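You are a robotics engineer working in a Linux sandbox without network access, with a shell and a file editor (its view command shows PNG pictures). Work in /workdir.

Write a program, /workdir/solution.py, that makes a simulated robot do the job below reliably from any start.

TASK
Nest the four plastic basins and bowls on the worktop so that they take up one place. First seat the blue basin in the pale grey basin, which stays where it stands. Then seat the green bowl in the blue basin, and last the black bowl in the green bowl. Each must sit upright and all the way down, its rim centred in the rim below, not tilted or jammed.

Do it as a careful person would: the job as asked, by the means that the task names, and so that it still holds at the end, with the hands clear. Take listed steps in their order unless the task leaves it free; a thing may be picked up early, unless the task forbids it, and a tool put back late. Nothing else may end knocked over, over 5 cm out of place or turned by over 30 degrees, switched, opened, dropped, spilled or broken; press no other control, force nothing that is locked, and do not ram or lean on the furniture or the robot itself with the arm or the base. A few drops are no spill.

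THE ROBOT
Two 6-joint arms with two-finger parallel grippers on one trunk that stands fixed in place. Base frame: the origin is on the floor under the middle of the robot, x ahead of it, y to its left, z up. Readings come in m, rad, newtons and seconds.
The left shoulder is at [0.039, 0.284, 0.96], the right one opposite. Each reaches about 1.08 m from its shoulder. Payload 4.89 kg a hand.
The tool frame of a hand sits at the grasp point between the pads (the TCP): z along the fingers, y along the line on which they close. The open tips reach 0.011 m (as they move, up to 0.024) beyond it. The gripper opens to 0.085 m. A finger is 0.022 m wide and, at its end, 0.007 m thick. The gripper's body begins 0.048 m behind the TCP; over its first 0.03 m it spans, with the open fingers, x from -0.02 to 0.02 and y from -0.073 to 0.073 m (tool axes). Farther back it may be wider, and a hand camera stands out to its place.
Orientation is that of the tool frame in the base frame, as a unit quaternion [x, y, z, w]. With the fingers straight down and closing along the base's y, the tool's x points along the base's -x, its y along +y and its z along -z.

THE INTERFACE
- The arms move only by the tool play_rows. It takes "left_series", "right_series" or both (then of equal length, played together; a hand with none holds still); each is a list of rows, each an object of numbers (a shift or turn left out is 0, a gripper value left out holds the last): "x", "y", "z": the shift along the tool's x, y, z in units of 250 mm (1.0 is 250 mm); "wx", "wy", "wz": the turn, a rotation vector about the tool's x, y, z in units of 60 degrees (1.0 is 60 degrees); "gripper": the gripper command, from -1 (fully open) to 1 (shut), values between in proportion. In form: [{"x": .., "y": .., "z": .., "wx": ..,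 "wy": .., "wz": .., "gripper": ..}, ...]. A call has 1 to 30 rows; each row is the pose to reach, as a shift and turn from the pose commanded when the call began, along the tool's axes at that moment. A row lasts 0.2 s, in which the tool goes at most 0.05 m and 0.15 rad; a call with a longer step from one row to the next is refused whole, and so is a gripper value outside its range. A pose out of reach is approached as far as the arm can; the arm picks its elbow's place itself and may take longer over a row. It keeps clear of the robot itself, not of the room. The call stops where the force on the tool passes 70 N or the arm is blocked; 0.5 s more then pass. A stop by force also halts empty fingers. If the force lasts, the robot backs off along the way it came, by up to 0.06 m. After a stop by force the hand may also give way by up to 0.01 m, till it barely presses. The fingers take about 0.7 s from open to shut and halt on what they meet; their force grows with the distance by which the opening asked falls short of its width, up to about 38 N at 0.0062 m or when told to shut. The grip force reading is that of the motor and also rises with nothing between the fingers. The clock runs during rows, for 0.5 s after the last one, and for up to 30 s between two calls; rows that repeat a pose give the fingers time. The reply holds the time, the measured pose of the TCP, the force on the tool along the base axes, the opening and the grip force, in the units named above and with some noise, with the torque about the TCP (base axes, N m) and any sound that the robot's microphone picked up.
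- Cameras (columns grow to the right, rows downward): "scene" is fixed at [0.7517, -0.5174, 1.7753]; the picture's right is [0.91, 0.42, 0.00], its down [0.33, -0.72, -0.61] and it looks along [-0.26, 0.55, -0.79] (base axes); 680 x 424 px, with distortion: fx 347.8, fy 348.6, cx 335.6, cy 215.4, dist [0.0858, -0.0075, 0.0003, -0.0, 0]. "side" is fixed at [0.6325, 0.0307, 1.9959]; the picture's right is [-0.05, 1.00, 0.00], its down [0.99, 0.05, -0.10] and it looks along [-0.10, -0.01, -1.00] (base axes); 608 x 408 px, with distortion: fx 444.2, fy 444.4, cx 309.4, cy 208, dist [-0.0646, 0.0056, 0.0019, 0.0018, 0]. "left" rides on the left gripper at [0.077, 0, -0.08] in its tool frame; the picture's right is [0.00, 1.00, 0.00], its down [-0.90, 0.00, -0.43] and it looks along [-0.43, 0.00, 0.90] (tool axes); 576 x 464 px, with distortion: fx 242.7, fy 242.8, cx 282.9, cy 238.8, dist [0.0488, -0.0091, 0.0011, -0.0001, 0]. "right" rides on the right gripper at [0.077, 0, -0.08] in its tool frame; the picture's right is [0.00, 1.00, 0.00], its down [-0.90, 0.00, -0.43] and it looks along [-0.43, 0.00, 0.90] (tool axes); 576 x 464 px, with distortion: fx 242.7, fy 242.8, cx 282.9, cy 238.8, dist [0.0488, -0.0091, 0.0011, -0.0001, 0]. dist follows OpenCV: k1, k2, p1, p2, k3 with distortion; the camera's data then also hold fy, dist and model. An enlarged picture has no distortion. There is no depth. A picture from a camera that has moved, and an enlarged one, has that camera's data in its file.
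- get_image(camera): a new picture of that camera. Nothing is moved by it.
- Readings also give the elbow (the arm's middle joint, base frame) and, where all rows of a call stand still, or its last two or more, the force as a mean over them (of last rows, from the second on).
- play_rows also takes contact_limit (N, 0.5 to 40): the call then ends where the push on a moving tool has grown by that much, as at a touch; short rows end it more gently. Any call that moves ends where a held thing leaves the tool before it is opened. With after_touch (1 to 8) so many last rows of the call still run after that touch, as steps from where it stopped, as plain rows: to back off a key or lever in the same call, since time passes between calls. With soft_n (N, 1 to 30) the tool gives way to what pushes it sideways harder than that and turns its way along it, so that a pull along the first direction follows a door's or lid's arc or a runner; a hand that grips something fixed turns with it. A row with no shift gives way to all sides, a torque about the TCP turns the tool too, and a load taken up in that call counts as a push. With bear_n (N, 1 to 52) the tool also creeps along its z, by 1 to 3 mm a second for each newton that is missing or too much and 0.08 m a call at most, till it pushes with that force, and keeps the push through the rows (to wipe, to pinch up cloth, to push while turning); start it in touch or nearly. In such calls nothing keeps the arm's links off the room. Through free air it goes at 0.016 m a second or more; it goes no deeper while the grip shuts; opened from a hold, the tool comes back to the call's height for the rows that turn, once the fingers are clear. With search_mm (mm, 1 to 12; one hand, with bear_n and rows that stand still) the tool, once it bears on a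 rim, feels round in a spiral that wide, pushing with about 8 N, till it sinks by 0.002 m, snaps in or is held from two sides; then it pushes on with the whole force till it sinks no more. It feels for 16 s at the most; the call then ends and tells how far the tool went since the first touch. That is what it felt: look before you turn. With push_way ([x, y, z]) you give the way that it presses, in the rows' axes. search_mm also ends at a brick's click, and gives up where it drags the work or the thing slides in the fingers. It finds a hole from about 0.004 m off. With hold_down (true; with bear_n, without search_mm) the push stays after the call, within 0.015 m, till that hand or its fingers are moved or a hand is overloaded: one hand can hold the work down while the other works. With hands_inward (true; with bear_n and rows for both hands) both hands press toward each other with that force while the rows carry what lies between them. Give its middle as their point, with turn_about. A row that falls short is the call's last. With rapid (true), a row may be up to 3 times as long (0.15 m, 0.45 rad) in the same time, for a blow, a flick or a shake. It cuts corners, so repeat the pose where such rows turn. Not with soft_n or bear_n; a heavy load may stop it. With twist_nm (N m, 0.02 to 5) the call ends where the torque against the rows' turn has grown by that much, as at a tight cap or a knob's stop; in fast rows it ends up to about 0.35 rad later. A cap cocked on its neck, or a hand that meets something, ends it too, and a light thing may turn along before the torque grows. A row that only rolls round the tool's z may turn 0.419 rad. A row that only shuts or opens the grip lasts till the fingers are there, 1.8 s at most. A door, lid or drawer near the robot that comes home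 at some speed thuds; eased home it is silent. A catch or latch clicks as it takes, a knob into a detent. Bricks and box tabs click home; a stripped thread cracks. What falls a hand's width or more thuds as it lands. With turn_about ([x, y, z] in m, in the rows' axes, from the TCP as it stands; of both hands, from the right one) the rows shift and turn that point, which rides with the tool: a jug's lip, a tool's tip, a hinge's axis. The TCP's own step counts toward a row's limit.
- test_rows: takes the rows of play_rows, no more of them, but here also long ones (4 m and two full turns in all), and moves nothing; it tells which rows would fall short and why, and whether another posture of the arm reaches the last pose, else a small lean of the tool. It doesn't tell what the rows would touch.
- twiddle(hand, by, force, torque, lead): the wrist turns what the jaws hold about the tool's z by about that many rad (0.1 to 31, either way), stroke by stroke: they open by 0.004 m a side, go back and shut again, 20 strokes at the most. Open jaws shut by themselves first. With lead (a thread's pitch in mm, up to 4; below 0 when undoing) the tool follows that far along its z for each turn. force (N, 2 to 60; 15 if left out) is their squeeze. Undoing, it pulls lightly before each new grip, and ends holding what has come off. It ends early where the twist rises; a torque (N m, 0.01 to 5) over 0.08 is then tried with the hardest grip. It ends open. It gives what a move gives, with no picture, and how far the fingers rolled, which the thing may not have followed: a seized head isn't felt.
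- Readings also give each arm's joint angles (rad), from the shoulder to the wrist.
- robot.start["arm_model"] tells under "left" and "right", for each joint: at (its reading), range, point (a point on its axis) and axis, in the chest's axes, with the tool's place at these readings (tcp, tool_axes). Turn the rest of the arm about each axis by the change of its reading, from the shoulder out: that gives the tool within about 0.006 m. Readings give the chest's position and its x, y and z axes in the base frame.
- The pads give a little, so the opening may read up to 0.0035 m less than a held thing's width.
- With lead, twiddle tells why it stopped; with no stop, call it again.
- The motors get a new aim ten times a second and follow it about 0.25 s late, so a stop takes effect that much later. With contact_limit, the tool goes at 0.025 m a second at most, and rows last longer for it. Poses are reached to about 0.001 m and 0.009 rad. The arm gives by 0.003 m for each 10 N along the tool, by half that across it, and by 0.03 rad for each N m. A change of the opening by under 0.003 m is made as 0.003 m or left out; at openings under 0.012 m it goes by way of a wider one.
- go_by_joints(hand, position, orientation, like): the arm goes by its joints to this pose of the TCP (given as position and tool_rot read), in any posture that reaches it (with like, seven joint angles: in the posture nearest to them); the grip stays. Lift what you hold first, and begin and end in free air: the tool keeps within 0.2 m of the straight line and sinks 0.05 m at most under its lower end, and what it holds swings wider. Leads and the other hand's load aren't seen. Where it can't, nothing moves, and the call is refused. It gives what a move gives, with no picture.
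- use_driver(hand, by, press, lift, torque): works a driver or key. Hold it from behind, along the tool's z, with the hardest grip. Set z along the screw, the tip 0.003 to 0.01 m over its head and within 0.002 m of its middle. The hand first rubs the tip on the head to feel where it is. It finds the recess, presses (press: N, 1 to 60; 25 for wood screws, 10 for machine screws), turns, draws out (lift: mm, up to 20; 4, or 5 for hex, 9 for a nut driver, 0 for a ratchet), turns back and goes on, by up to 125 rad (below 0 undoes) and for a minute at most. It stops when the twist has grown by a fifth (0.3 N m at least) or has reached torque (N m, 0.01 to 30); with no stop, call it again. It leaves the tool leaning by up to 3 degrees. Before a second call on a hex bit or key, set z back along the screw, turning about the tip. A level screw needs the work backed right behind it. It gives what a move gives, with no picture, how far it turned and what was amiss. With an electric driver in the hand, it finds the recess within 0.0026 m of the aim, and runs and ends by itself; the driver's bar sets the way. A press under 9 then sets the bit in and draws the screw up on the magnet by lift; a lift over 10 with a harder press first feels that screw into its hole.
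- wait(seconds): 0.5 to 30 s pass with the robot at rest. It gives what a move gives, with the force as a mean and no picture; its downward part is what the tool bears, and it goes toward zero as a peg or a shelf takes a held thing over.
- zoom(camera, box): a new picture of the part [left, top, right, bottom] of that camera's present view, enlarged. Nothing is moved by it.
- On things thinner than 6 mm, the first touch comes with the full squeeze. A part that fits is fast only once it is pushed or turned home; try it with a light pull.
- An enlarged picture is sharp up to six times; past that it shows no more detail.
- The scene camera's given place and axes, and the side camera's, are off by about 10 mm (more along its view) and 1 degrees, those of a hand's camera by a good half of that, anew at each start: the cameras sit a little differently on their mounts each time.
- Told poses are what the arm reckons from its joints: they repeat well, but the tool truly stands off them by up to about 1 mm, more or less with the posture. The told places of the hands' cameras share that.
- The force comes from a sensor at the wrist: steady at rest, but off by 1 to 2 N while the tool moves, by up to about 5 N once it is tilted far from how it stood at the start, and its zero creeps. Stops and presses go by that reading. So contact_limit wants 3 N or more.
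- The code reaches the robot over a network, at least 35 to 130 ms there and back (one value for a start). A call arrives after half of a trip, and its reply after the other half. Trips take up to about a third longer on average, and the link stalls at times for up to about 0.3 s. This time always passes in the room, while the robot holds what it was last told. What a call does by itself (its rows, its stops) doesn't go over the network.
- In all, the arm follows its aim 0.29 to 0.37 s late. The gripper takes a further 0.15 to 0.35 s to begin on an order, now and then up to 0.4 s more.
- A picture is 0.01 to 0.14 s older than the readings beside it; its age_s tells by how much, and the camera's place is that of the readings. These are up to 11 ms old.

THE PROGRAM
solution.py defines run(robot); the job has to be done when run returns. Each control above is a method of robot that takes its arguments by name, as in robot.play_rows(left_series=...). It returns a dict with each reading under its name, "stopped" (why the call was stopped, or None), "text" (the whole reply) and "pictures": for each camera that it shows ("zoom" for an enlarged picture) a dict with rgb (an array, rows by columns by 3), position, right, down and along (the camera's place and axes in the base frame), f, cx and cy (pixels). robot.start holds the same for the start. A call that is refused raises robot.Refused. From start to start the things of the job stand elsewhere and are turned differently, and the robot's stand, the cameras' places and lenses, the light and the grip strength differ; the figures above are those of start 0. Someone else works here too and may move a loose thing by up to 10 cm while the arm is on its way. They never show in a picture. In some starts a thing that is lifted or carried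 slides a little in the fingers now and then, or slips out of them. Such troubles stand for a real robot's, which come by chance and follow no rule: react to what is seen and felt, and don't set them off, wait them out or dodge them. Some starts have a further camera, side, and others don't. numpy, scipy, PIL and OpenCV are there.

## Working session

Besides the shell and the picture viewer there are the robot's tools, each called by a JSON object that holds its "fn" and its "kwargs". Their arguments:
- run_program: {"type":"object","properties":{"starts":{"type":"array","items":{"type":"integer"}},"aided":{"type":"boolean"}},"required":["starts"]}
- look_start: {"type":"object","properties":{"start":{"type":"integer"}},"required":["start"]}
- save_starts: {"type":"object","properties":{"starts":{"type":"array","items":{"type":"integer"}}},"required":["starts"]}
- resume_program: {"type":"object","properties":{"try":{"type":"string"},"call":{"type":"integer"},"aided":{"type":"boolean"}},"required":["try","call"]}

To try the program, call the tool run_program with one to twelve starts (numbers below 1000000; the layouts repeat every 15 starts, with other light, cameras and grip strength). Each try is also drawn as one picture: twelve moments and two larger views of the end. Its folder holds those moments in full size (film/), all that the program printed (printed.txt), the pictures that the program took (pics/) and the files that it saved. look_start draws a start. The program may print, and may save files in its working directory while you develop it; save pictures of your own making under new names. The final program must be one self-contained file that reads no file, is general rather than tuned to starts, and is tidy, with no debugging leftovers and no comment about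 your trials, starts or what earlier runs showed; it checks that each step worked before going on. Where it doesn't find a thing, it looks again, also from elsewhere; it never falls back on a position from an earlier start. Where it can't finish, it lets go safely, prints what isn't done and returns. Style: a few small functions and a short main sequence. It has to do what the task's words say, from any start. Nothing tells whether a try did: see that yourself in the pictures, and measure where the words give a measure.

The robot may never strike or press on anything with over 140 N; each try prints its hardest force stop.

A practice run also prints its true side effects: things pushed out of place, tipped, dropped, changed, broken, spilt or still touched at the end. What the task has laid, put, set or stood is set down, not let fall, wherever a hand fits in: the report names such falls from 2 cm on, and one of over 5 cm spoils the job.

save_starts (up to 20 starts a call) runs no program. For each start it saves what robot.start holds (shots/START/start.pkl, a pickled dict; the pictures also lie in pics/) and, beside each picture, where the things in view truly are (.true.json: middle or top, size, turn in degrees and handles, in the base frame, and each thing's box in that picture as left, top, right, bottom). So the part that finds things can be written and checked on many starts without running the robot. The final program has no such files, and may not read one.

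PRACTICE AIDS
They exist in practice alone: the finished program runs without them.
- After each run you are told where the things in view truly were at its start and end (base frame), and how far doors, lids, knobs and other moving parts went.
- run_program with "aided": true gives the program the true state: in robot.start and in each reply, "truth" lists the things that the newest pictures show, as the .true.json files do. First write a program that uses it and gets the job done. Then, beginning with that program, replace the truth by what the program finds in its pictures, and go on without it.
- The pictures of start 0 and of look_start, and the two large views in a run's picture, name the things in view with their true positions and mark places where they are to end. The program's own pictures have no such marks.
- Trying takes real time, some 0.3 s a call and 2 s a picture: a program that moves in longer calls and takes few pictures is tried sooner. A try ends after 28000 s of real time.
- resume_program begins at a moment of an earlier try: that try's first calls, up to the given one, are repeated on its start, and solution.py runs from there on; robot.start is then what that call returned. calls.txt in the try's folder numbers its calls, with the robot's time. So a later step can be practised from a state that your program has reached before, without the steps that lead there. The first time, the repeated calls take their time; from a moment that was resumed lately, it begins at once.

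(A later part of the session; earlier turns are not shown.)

{"fn": "run_program", "kwargs": {"starts": [144,145,146,2007,3013,40004,51239,77780,123456,345678,600011,987654]}}

```text
start 144: the program ran to its end; ended at 251 s after 134 calls; force stops 0; side effects: none; picture: runs/016_start144/film.png
truly, at the start (base frame, m): mixing basin middle [0.637, 0.068, 0.943], turned 91.0 degrees; mixing basin top [0.682, 0.372, 0.904], turned 154.0 degrees; plastic bowl middle [0.639, -0.236, 0.93], turned -120.0 degrees; mixing basin top [0.637, 0.068, 0.904], turned 91.0 degrees; plastic bowl middle [0.678, -0.472, 0.938], turned -27.0 degrees; mint bowl top [0.639, -0.236, 0.904], turned -120.0 degrees
truly, at the end (base frame, m): mixing basin middle [0.68, 0.373, 0.953], turned 123.0 degrees; mixing basin top [0.68, 0.373, 0.904], turned 153.0 degrees; plastic bowl middle [0.68, 0.373, 0.946], turned -71.0 degrees; mixing basin top [0.68, 0.373, 0.914], turned 123.0 degrees; plastic bowl middle [0.68, 0.373, 0.958], turned 42.0 degrees; mint bowl top [0.679, 0.373, 0.92], turned -71.0 degrees
truly, parts that move: top left kitchen bench drawer slides from 0 (shut) to 635 (open) mm: 0 at the start, 0 to 0 on the way, 0 at the end; left hot plate heat dial turns from 210 (shut) to 0 (open) degrees: 210 at the start, 210 to 210 on the way, 210 at the end
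The blue bowl is seated.
The green bowl is seated.
The black bowl is seated.

start 145: the program ran to its end; ended at 236 s after 129 calls; force stops 0; side effects: none; picture: runs/016_start145/film.png
truly, at the start (base frame, m): mixing basin middle [0.7, 0.05, 0.943], turned -90.0 degrees; mixing basin top [0.652, 0.276, 0.904], turned -7.0 degrees; plastic bowl middle [0.62, -0.152, 0.93], turned -110.0 degrees; mixing basin top [0.7, 0.05, 0.904], turned -90.0 degrees; plastic bowl middle [0.649, -0.465, 0.938], turned 74.0 degrees; mint bowl top [0.62, -0.152, 0.904], turned -110.0 degrees; mixing basin middle [0.652, 0.276, 0.943], turned -7.0 degrees
truly, at the end (base frame, m): mixing basin middle [0.65, 0.275, 0.953], turned -66.0 degrees; mixing basin top [0.65, 0.275, 0.904], turned -6.0 degrees; plastic bowl middle [0.65, 0.276, 0.946], turned -80.0 degrees; mixing basin top [0.65, 0.275, 0.914], turned -66.0 degrees; plastic bowl middle [0.649, 0.275, 0.958], turned 122.0 degrees; mint bowl top [0.649, 0.276, 0.92], turned -80.0 degrees
truly, parts that move: top left kitchen bench drawer slides from 0 (shut) to 635 (open) mm: 0 at the start, 0 to 0 on the way, 0 at the end
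The blue bowl is seated.
Trying again: the green bowl is not in the left hand
The green bowl is seated.
The black bowl is seated.

start 146: the program ran to its end; ended at 215 s after 119 calls; force stops 0; side effects: none; picture: runs/016_start146/film.png
truly, at the start (base frame, m): mixing basin middle [0.667, 0.17, 0.943], turned 149.0 degrees; mixing basin top [0.646, 0.416, 0.904], turned 179.0 degrees; plastic bowl middle [0.655, -0.059, 0.93], turned 85.0 degrees; mixing basin top [0.667, 0.17, 0.904], turned 149.0 degrees; plastic bowl middle [0.732, -0.478, 0.938], turned 105.0 degrees; mint bowl top [0.655, -0.059, 0.904], turned 85.0 degrees; mixing basin middle [0.646, 0.416, 0.943], turned 179.0 degrees
truly, at the end (base frame, m): mixing basin middle [0.645, 0.416, 0.953], turned 179.0 degrees; mixing basin top [0.645, 0.416, 0.904], turned 179.0 degrees; plastic bowl middle [0.645, 0.416, 0.946], turned 125.0 degrees; mixing basin top [0.645, 0.416, 0.914], turned 179.0 degrees; plastic bowl middle [0.647, 0.417, 0.958], turned 174.0 degrees; mint bowl top [0.645, 0.416, 0.92], turned 125.0 degrees; mixing basin middle [0.645, 0.416, 0.943], turned 179.0 degrees
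truly, parts that move: top left kitchen bench drawer slides from 0 (shut) to 635 (open) mm: 0 at the start, 0 to 0 on the way, 0 at the end; left hot plate heat dial turns from 210 (shut) to 0 (open) degrees: 210 at the start, 210 to 210 on the way, 210 at the end; kettle switch turns from 0 (shut) to 14 (open) degrees: 0 at the start, 0 to 0 on the way, 0 at the end; kettle lid turns from 0 (shut) to 82 (open) degrees: -0 at the start, -0 to -0 on the way, -0 at the end; top right kitchen bench drawer slides from 0 (shut) to 635 (open) mm: 0 at the start, 0 to 0 on the way, 0 at the end
The blue bowl is seated.
The green bowl is seated.
The black bowl is seated.

start 2007: the program ran to its end; ended at 211 s after 118 calls; force stops 0; side effects: none; picture: runs/016_start2007/film.png
truly, at the start (base frame, m): mixing basin middle [0.65, 0.1, 0.943], turned -90.0 degrees; mixing basin top [0.623, 0.315, 0.904], turned -177.0 degrees; plastic bowl middle [0.615, -0.108, 0.93], turned 25.0 degrees; mixing basin top [0.65, 0.1, 0.904], turned -90.0 degrees; plastic bowl middle [0.644, -0.576, 0.938], turned -83.0 degrees; mint bowl top [0.615, -0.108, 0.904], turned 25.0 degrees; mixing basin middle [0.623, 0.315, 0.943], turned -177.0 degrees; tongs middle [0.825, 0.285, 0.915], turned -87.0 degrees
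truly, at the end (base frame, m): mixing basin middle [0.624, 0.315, 0.953], turned -87.0 degrees; mixing basin top [0.624, 0.315, 0.904], turned -177.0 degrees; plastic bowl middle [0.625, 0.315, 0.946], turned 65.0 degrees; mixing basin top [0.624, 0.315, 0.914], turned -87.0 degrees; plastic bowl middle [0.626, 0.315, 0.958], turned -12.0 degrees; mint bowl top [0.625, 0.315, 0.92], turned 65.0 degrees; mixing basin middle [0.624, 0.315, 0.943], turned -177.0 degrees
truly, parts that move: top left kitchen bench drawer slides from 0 (shut) to 635 (open) mm: 0 at the start, 0 to 0 on the way, 0 at the end; left hot plate heat dial turns from 210 (shut) to 0 (open) degrees: 210 at the start, 210 to 210 on the way, 210 at the end; kettle switch turns from 0 (shut) to 14 (open) degrees: 0 at the start, 0 to 0 on the way, 0 at the end
The blue bowl is seated.
The green bowl is seated.
The black bowl is seated.

start 3013: the program ran to its end; ended at 206 s after 119 calls; force stops 0; side effects: none; picture: runs/016_start3013/film.png
truly, at the start (base frame, m): mixing basin middle [0.644, 0.071, 0.943], turned 172.0 degrees; mixing basin top [0.593, 0.339, 0.904], turned 5.0 degrees; plastic bowl middle [0.574, -0.138, 0.93], turned -90.0 degrees; mixing basin top [0.644, 0.071, 0.904], turned 172.0 degrees; plastic bowl middle [0.664, -0.485, 0.938], turned 142.0 degrees; mint bowl top [0.574, -0.138, 0.904], turned -90.0 degrees; mixing basin middle [0.593, 0.339, 0.943], turned 5.0 degrees
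truly, at the end (base frame, m): mixing basin middle [0.595, 0.339, 0.953], turned -174.0 degrees; mixing basin top [0.595, 0.339, 0.904], turned 6.0 degrees; plastic bowl middle [0.595, 0.339, 0.946], turned -54.0 degrees; mixing basin top [0.595, 0.339, 0.914], turned -174.0 degrees; plastic bowl middle [0.595, 0.338, 0.957], turned -144.0 degrees; mint bowl top [0.596, 0.339, 0.92], turned -54.0 degrees; mixing basin middle [0.595, 0.339, 0.943], turned 6.0 degrees
truly, parts that move: top left kitchen bench drawer slides from 0 (shut) to 635 (open) mm: 0 at the start, 0 to 0 on the way, 0 at the end; kettle switch turns from 0 (shut) to 14 (open) degrees: 0 at the start, 0 to 0 on the way, 0 at the end; left hot plate heat dial turns from 210 (shut) to 0 (open) degrees: 210 at the start, 210 to 210 on the way, 210 at the end; kettle lid turns from 0 (shut) to 82 (open) degrees: -0 at the start, -0 to -0 on the way, -0 at the end
The blue bowl is seated.
The green bowl is seated.
The black bowl is seated.

start 40004: the program ran to its end; ended at 245 s after 136 calls; force stops 0; side effects: none; picture: runs/016_start40004/film.png
truly, at the start (base frame, m): mixing basin middle [0.723, 0.123, 0.943], turned -36.0 degrees; mixing basin top [0.729, 0.415, 0.904], turned -95.0 degrees; plastic bowl middle [0.748, -0.171, 0.93], turned 58.0 degrees; mixing basin top [0.723, 0.123, 0.904], turned -36.0 degrees; plastic bowl middle [0.683, -0.486, 0.938], turned 157.0 degrees; mint bowl top [0.748, -0.171, 0.904], turned 58.0 degrees; mixing basin middle [0.729, 0.415, 0.943], turned -95.0 degrees
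truly, at the end (base frame, m): mixing basin middle [0.729, 0.415, 0.953], turned -4.0 degrees; mixing basin top [0.729, 0.415, 0.904], turned -94.0 degrees; plastic bowl middle [0.729, 0.415, 0.946], turned 105.0 degrees; mixing basin top [0.729, 0.415, 0.914], turned -4.0 degrees; plastic bowl middle [0.728, 0.415, 0.957], turned -135.0 degrees; mint bowl top [0.729, 0.415, 0.919], turned 105.0 degrees
truly, parts that move: top left kitchen bench drawer slides from 0 (shut) to 635 (open) mm: 0 at the start, 0 to 0 on the way, 0 at the end; second left kitchen bench drawer slides from 0 (shut) to 635 (open) mm: 0 at the start, 0 to 0 on the way, 0 at the end
The blue bowl is seated.
The green bowl is seated.
The black bowl is seated.

start 51239: the program ran to its end; ended at 254 s after 136 calls; force stops 0; side effects: none; picture: runs/016_start51239/film.png
truly, at the start (base frame, m): mixing basin middle [0.723, 0.123, 0.943], turned -36.0 degrees; mixing basin top [0.729, 0.415, 0.904], turned -95.0 degrees; plastic bowl middle [0.748, -0.171, 0.93], turned 58.0 degrees; mixing basin top [0.723, 0.123, 0.904], turned -36.0 degrees; plastic bowl middle [0.683, -0.486, 0.938], turned 157.0 degrees; mint bowl top [0.748, -0.171, 0.904], turned 58.0 degrees
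truly, at the end (base frame, m): mixing basin middle [0.729, 0.414, 0.953], turned -4.0 degrees; mixing basin top [0.729, 0.414, 0.904], turned -94.0 degrees; plastic bowl middle [0.73, 0.414, 0.946], turned 104.0 degrees; mixing basin top [0.729, 0.414, 0.914], turned -4.0 degrees; plastic bowl middle [0.729, 0.414, 0.957], turned -135.0 degrees; mint bowl top [0.73, 0.414, 0.919], turned 104.0 degrees
truly, parts that move: top left kitchen bench drawer slides from 0 (shut) to 635 (open) mm: 0 at the start, 0 to 0 on the way, 0 at the end; kitchen scale tare button slides from 0 (shut) to 2 (open) mm: -0 at the start, -0 to -0 on the way, -0 at the end
The blue bowl is seated.
The green bowl is seated.
The black bowl is seated.

start 77780: the program ran to its end; ended at 254 s after 136 calls; force stops 0; side effects: none; picture: runs/016_start77780/film.png
truly, at the start (base frame, m): mixing basin middle [0.718, 0.041, 0.943], turned 110.0 degrees; mixing basin top [0.748, 0.334, 0.904], turned 22.0 degrees; plastic bowl middle [0.709, -0.371, 0.93], turned -42.0 degrees; mixing basin top [0.718, 0.041, 0.904], turned 110.0 degrees; plastic bowl middle [0.768, -0.575, 0.938], turned 89.0 degrees; mint bowl top [0.709, -0.371, 0.904], turned -42.0 degrees
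truly, at the end (base frame, m): mixing basin middle [0.747, 0.335, 0.953], turned 113.0 degrees; mixing basin top [0.747, 0.335, 0.904], turned 23.0 degrees; plastic bowl middle [0.747, 0.335, 0.946], turned 8.0 degrees; mixing basin top [0.747, 0.335, 0.914], turned 113.0 degrees; plastic bowl middle [0.747, 0.335, 0.958], turned 158.0 degrees; mint bowl top [0.747, 0.335, 0.92], turned 8.0 degrees
truly, parts that move: top left kitchen bench drawer slides from 0 (shut) to 635 (open) mm: 0 at the start, 0 to 0 on the way, 0 at the end; second left kitchen bench drawer slides from 0 (shut) to 635 (open) mm: 0 at the start, 0 to 0 on the way, 0 at the end; left hot plate heat dial turns from 210 (shut) to 0 (open) degrees: 210 at the start, 210 to 210 on the way, 210 at the end; kettle switch turns from 0 (shut) to 14 (open) degrees: 0 at the start, 0 to 0 on the way, 0 at the end; top right kitchen bench drawer slides from 0 (shut) to 635 (open) mm: 0 at the start, 0 to 0 on the way, 0 at the end
The blue bowl is seated.
The green bowl is seated.
The black bowl is seated.

start 123456: the program ran to its end; ended at 244 s after 138 calls; force stops 0; side effects: none; picture: runs/016_start123456/film.png
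truly, at the start (base frame, m): mixing basin middle [0.748, 0.122, 0.943], turned 107.0 degrees; mixing basin top [0.746, 0.387, 0.904], turned -59.0 degrees; plastic bowl middle [0.667, -0.079, 0.93], turned -90.0 degrees; mixing basin top [0.748, 0.122, 0.904], turned 107.0 degrees; plastic bowl middle [0.723, -0.267, 0.938], turned -86.0 degrees; mint bowl top [0.667, -0.079, 0.904], turned -90.0 degrees; mixing basin middle [0.746, 0.387, 0.943], turned -59.0 degrees
truly, at the end (base frame, m): mixing basin middle [0.747, 0.385, 0.953], turned 120.0 degrees; mixing basin top [0.747, 0.385, 0.904], turned -60.0 degrees; plastic bowl middle [0.747, 0.385, 0.946], turned -48.0 degrees; mixing basin top [0.747, 0.385, 0.914], turned 120.0 degrees; plastic bowl middle [0.748, 0.385, 0.957], turned -47.0 degrees; mint bowl top [0.747, 0.385, 0.92], turned -48.0 degrees
truly, parts that move: top left kitchen bench drawer slides from 0 (shut) to 635 (open) mm: 0 at the start, 0 to 0 on the way, 0 at the end
The blue bowl is seated.
The green bowl is seated.
Trying again: the black bowl is no longer where it was
Trying again: the right arm did not arrive: stopped in row 5 (right hand): the held thing left the tool; the commanded pose is now the measured one
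The black bowl is seated.

start 345678: the program ran to its end; ended at 232 s after 120 calls; force stops 0; side effects: none; picture: runs/016_start345678/film.png
truly, at the start (base frame, m): mixing basin middle [0.706, 0.019, 0.943], turned 180.0 degrees; mixing basin top [0.692, 0.314, 0.904], turned 162.0 degrees; plastic bowl middle [0.679, -0.17, 0.93], turned -175.0 degrees; mixing basin top [0.706, 0.019, 0.904], turned 180.0 degrees; plastic bowl middle [0.677, -0.552, 0.938], turned 1.0 degrees; mint bowl top [0.679, -0.17, 0.904], turned -175.0 degrees
truly, at the end (base frame, m): mixing basin middle [0.693, 0.313, 0.953], turned -167.0 degrees; mixing basin top [0.693, 0.313, 0.904], turned 163.0 degrees; plastic bowl middle [0.694, 0.313, 0.946], turned -144.0 degrees; mixing basin top [0.693, 0.313, 0.914], turned -167.0 degrees; plastic bowl middle [0.694, 0.313, 0.958], turned 68.0 degrees; mint bowl top [0.694, 0.314, 0.92], turned -144.0 degrees
truly, parts that move: top left kitchen bench drawer slides from 0 (shut) to 635 (open) mm: 0 at the start, 0 to 0 on the way, 0 at the end; left hot plate heat dial turns from 210 (shut) to 0 (open) degrees: 210 at the start, 210 to 210 on the way, 210 at the end; kettle switch turns from 0 (shut) to 14 (open) degrees: 0 at the start, 0 to 0 on the way, 0 at the end
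The blue bowl is seated.
The green bowl is seated.
The black bowl is seated.

start 600011: the program ran to its end; ended at 221 s after 128 calls; force stops 0; side effects: none; picture: runs/016_start600011/film.png
truly, at the start (base frame, m): mixing basin middle [0.667, 0.17, 0.943], turned 149.0 degrees; mixing basin top [0.646, 0.416, 0.904], turned 179.0 degrees; plastic bowl middle [0.655, -0.059, 0.93], turned 85.0 degrees; mixing basin top [0.667, 0.17, 0.904], turned 149.0 degrees; plastic bowl middle [0.732, -0.478, 0.938], turned 105.0 degrees; mint bowl top [0.655, -0.059, 0.904], turned 85.0 degrees; mixing basin middle [0.646, 0.416, 0.943], turned 179.0 degrees
truly, at the end (base frame, m): mixing basin middle [0.647, 0.418, 0.953], turned -179.0 degrees; mixing basin top [0.647, 0.418, 0.904], turned -179.0 degrees; plastic bowl middle [0.647, 0.418, 0.946], turned 134.0 degrees; mixing basin top [0.647, 0.418, 0.914], turned -179.0 degrees; plastic bowl middle [0.648, 0.419, 0.958], turned 173.0 degrees; mint bowl top [0.647, 0.417, 0.92], turned 134.0 degrees; mixing basin middle [0.647, 0.418, 0.943], turned -179.0 degrees
truly, parts that move: top left kitchen bench drawer slides from 0 (shut) to 635 (open) mm: 0 at the start, 0 to 0 on the way, 0 at the end; left hot plate heat dial turns from 210 (shut) to 0 (open) degrees: 210 at the start, 210 to 210 on the way, 210 at the end; kettle switch turns from 0 (shut) to 14 (open) degrees: 0 at the start, 0 to 0 on the way, 0 at the end; kettle lid turns from 0 (shut) to 82 (open) degrees: -0 at the start, -0 to -0 on the way, -0 at the end
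The blue bowl is seated.
Trying again: the green bowl is no longer where it was
The green bowl is seated.
The black bowl is seated.

start 987654: the program ran to its end; ended at 336 s after 171 calls; force stops 0; side effects: none; picture: runs/016_start987654/film.png
truly, at the start (base frame, m): mixing basin middle [0.637, 0.068, 0.943], turned 91.0 degrees; mixing basin top [0.682, 0.372, 0.904], turned 154.0 degrees; plastic bowl middle [0.639, -0.236, 0.93], turned -120.0 degrees; mixing basin top [0.637, 0.068, 0.904], turned 91.0 degrees; plastic bowl middle [0.678, -0.472, 0.938], turned -27.0 degrees; mint bowl top [0.639, -0.236, 0.904], turned -120.0 degrees
truly, at the end (base frame, m): mixing basin middle [0.682, 0.383, 0.953], turned 130.0 degrees; mixing basin top [0.682, 0.383, 0.904], turned 160.0 degrees; plastic bowl middle [0.682, 0.383, 0.946], turned -82.0 degrees; mixing basin top [0.682, 0.383, 0.914], turned 130.0 degrees; plastic bowl middle [0.684, 0.383, 0.957], turned 71.0 degrees; mint bowl top [0.682, 0.382, 0.919], turned -82.0 degrees; mixing basin middle [0.682, 0.383, 0.943], turned 160.0 degrees
truly, parts that move: top left kitchen bench drawer slides from 0 (shut) to 635 (open) mm: 0 at the start, 0 to 0 on the way, 0 at the end; kettle switch turns from 0 (shut) to 14 (open) degrees: 0 at the start, 0 to 0 on the way, 0 at the end; left hot plate heat dial turns from 210 (shut) to 0 (open) degrees: 210 at the start, 210 to 210 on the way, 210 at the end
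The blue bowl is seated.
Trying again: the right arm did not arrive: stopped in row 11 (right hand): the held thing left the tool; the commanded pose is now the measured one
The green bowl is seated.
Trying again: the right arm did not arrive: stopped in row 17 (right hand): the held thing left the tool; the commanded pose is now the measured one
Trying again: the left arm did not arrive: stopped in row 7 (left hand): the held thing left the tool; the commanded pose is now the measured one
The green bowl is seated.
Trying again: the right arm did not arrive: stopped in row 8 (right hand): the held thing left the tool; the commanded pose is now the measured one
The black bowl is seated.
```

```bash
cd /workdir; md5sum solution.py runs/01[56]_*/solution.py | awk '{print $1}' | sort | uniq -c; grep -nE "open\(|_log|pickle|truth|import " solution.py
for p in "left the tool" "is not in the" "no longer where" "Not done" "Stopping"; do echo "$p: $(cat runs/01[56]_*/printed.txt | grep -c "$p") events in $(grep -l "$p" runs/01[56]_*/printed.txt | wc -l) tries"; done
```

```text
     25 f949b9b069a3d95753a849a4fe3b8a6d
6:from collections import namedtuple
7:from contextlib import suppress
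9:import cv2
10:import numpy as np
11:from scipy.optimize import least_squares
12:from scipy.spatial.transform import Rotation
left the tool: 12 events in 7 tries
is not in the: 5 events in 5 tries
no longer where: 4 events in 4 tries
Not done: 0 events in 0 tries
Stopping: 0 events in 0 tries
```

View /workdir/runs/016_start987654/film.png

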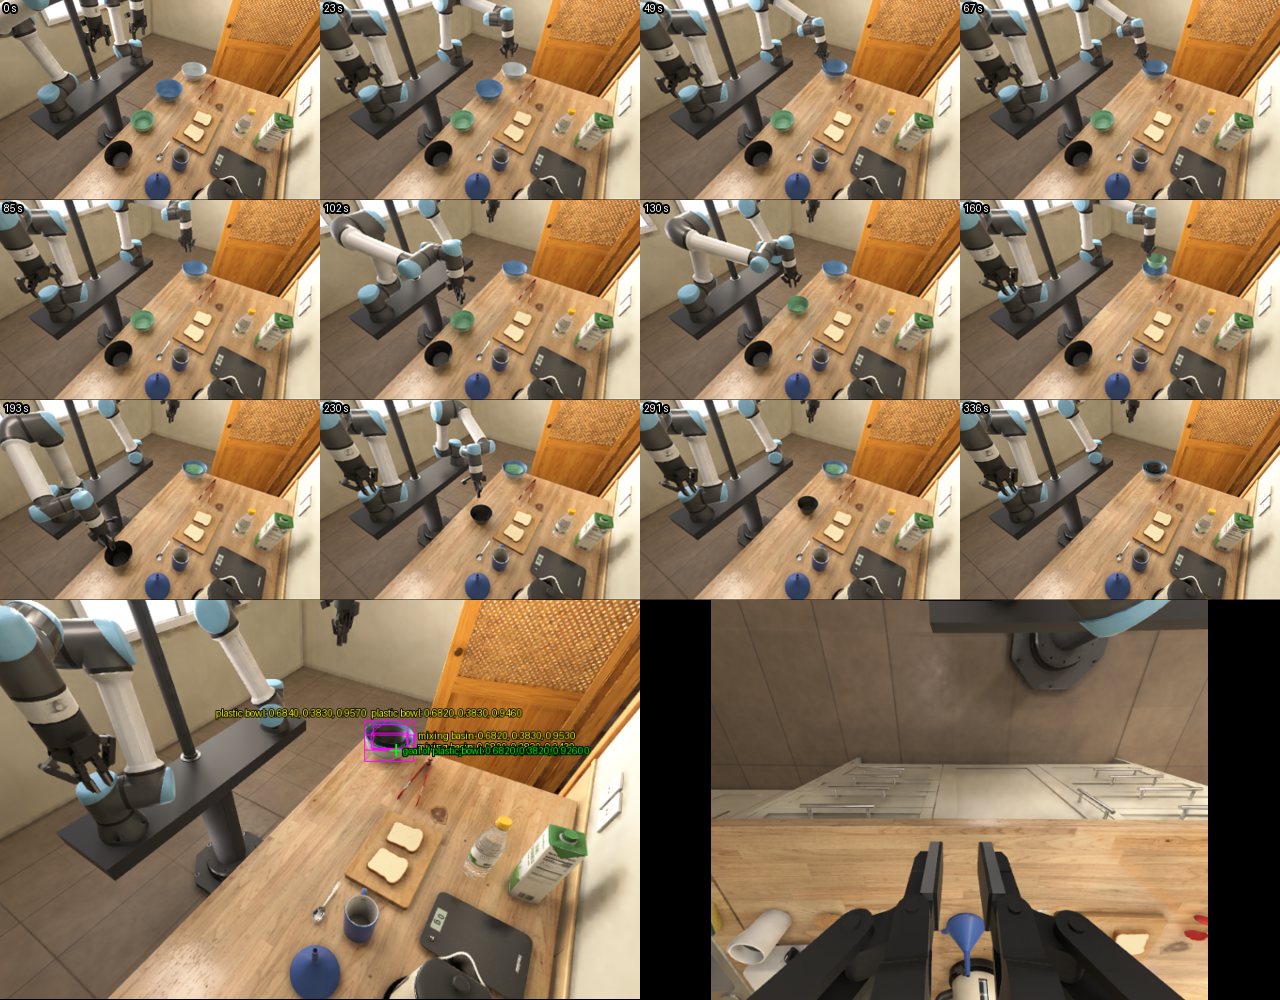

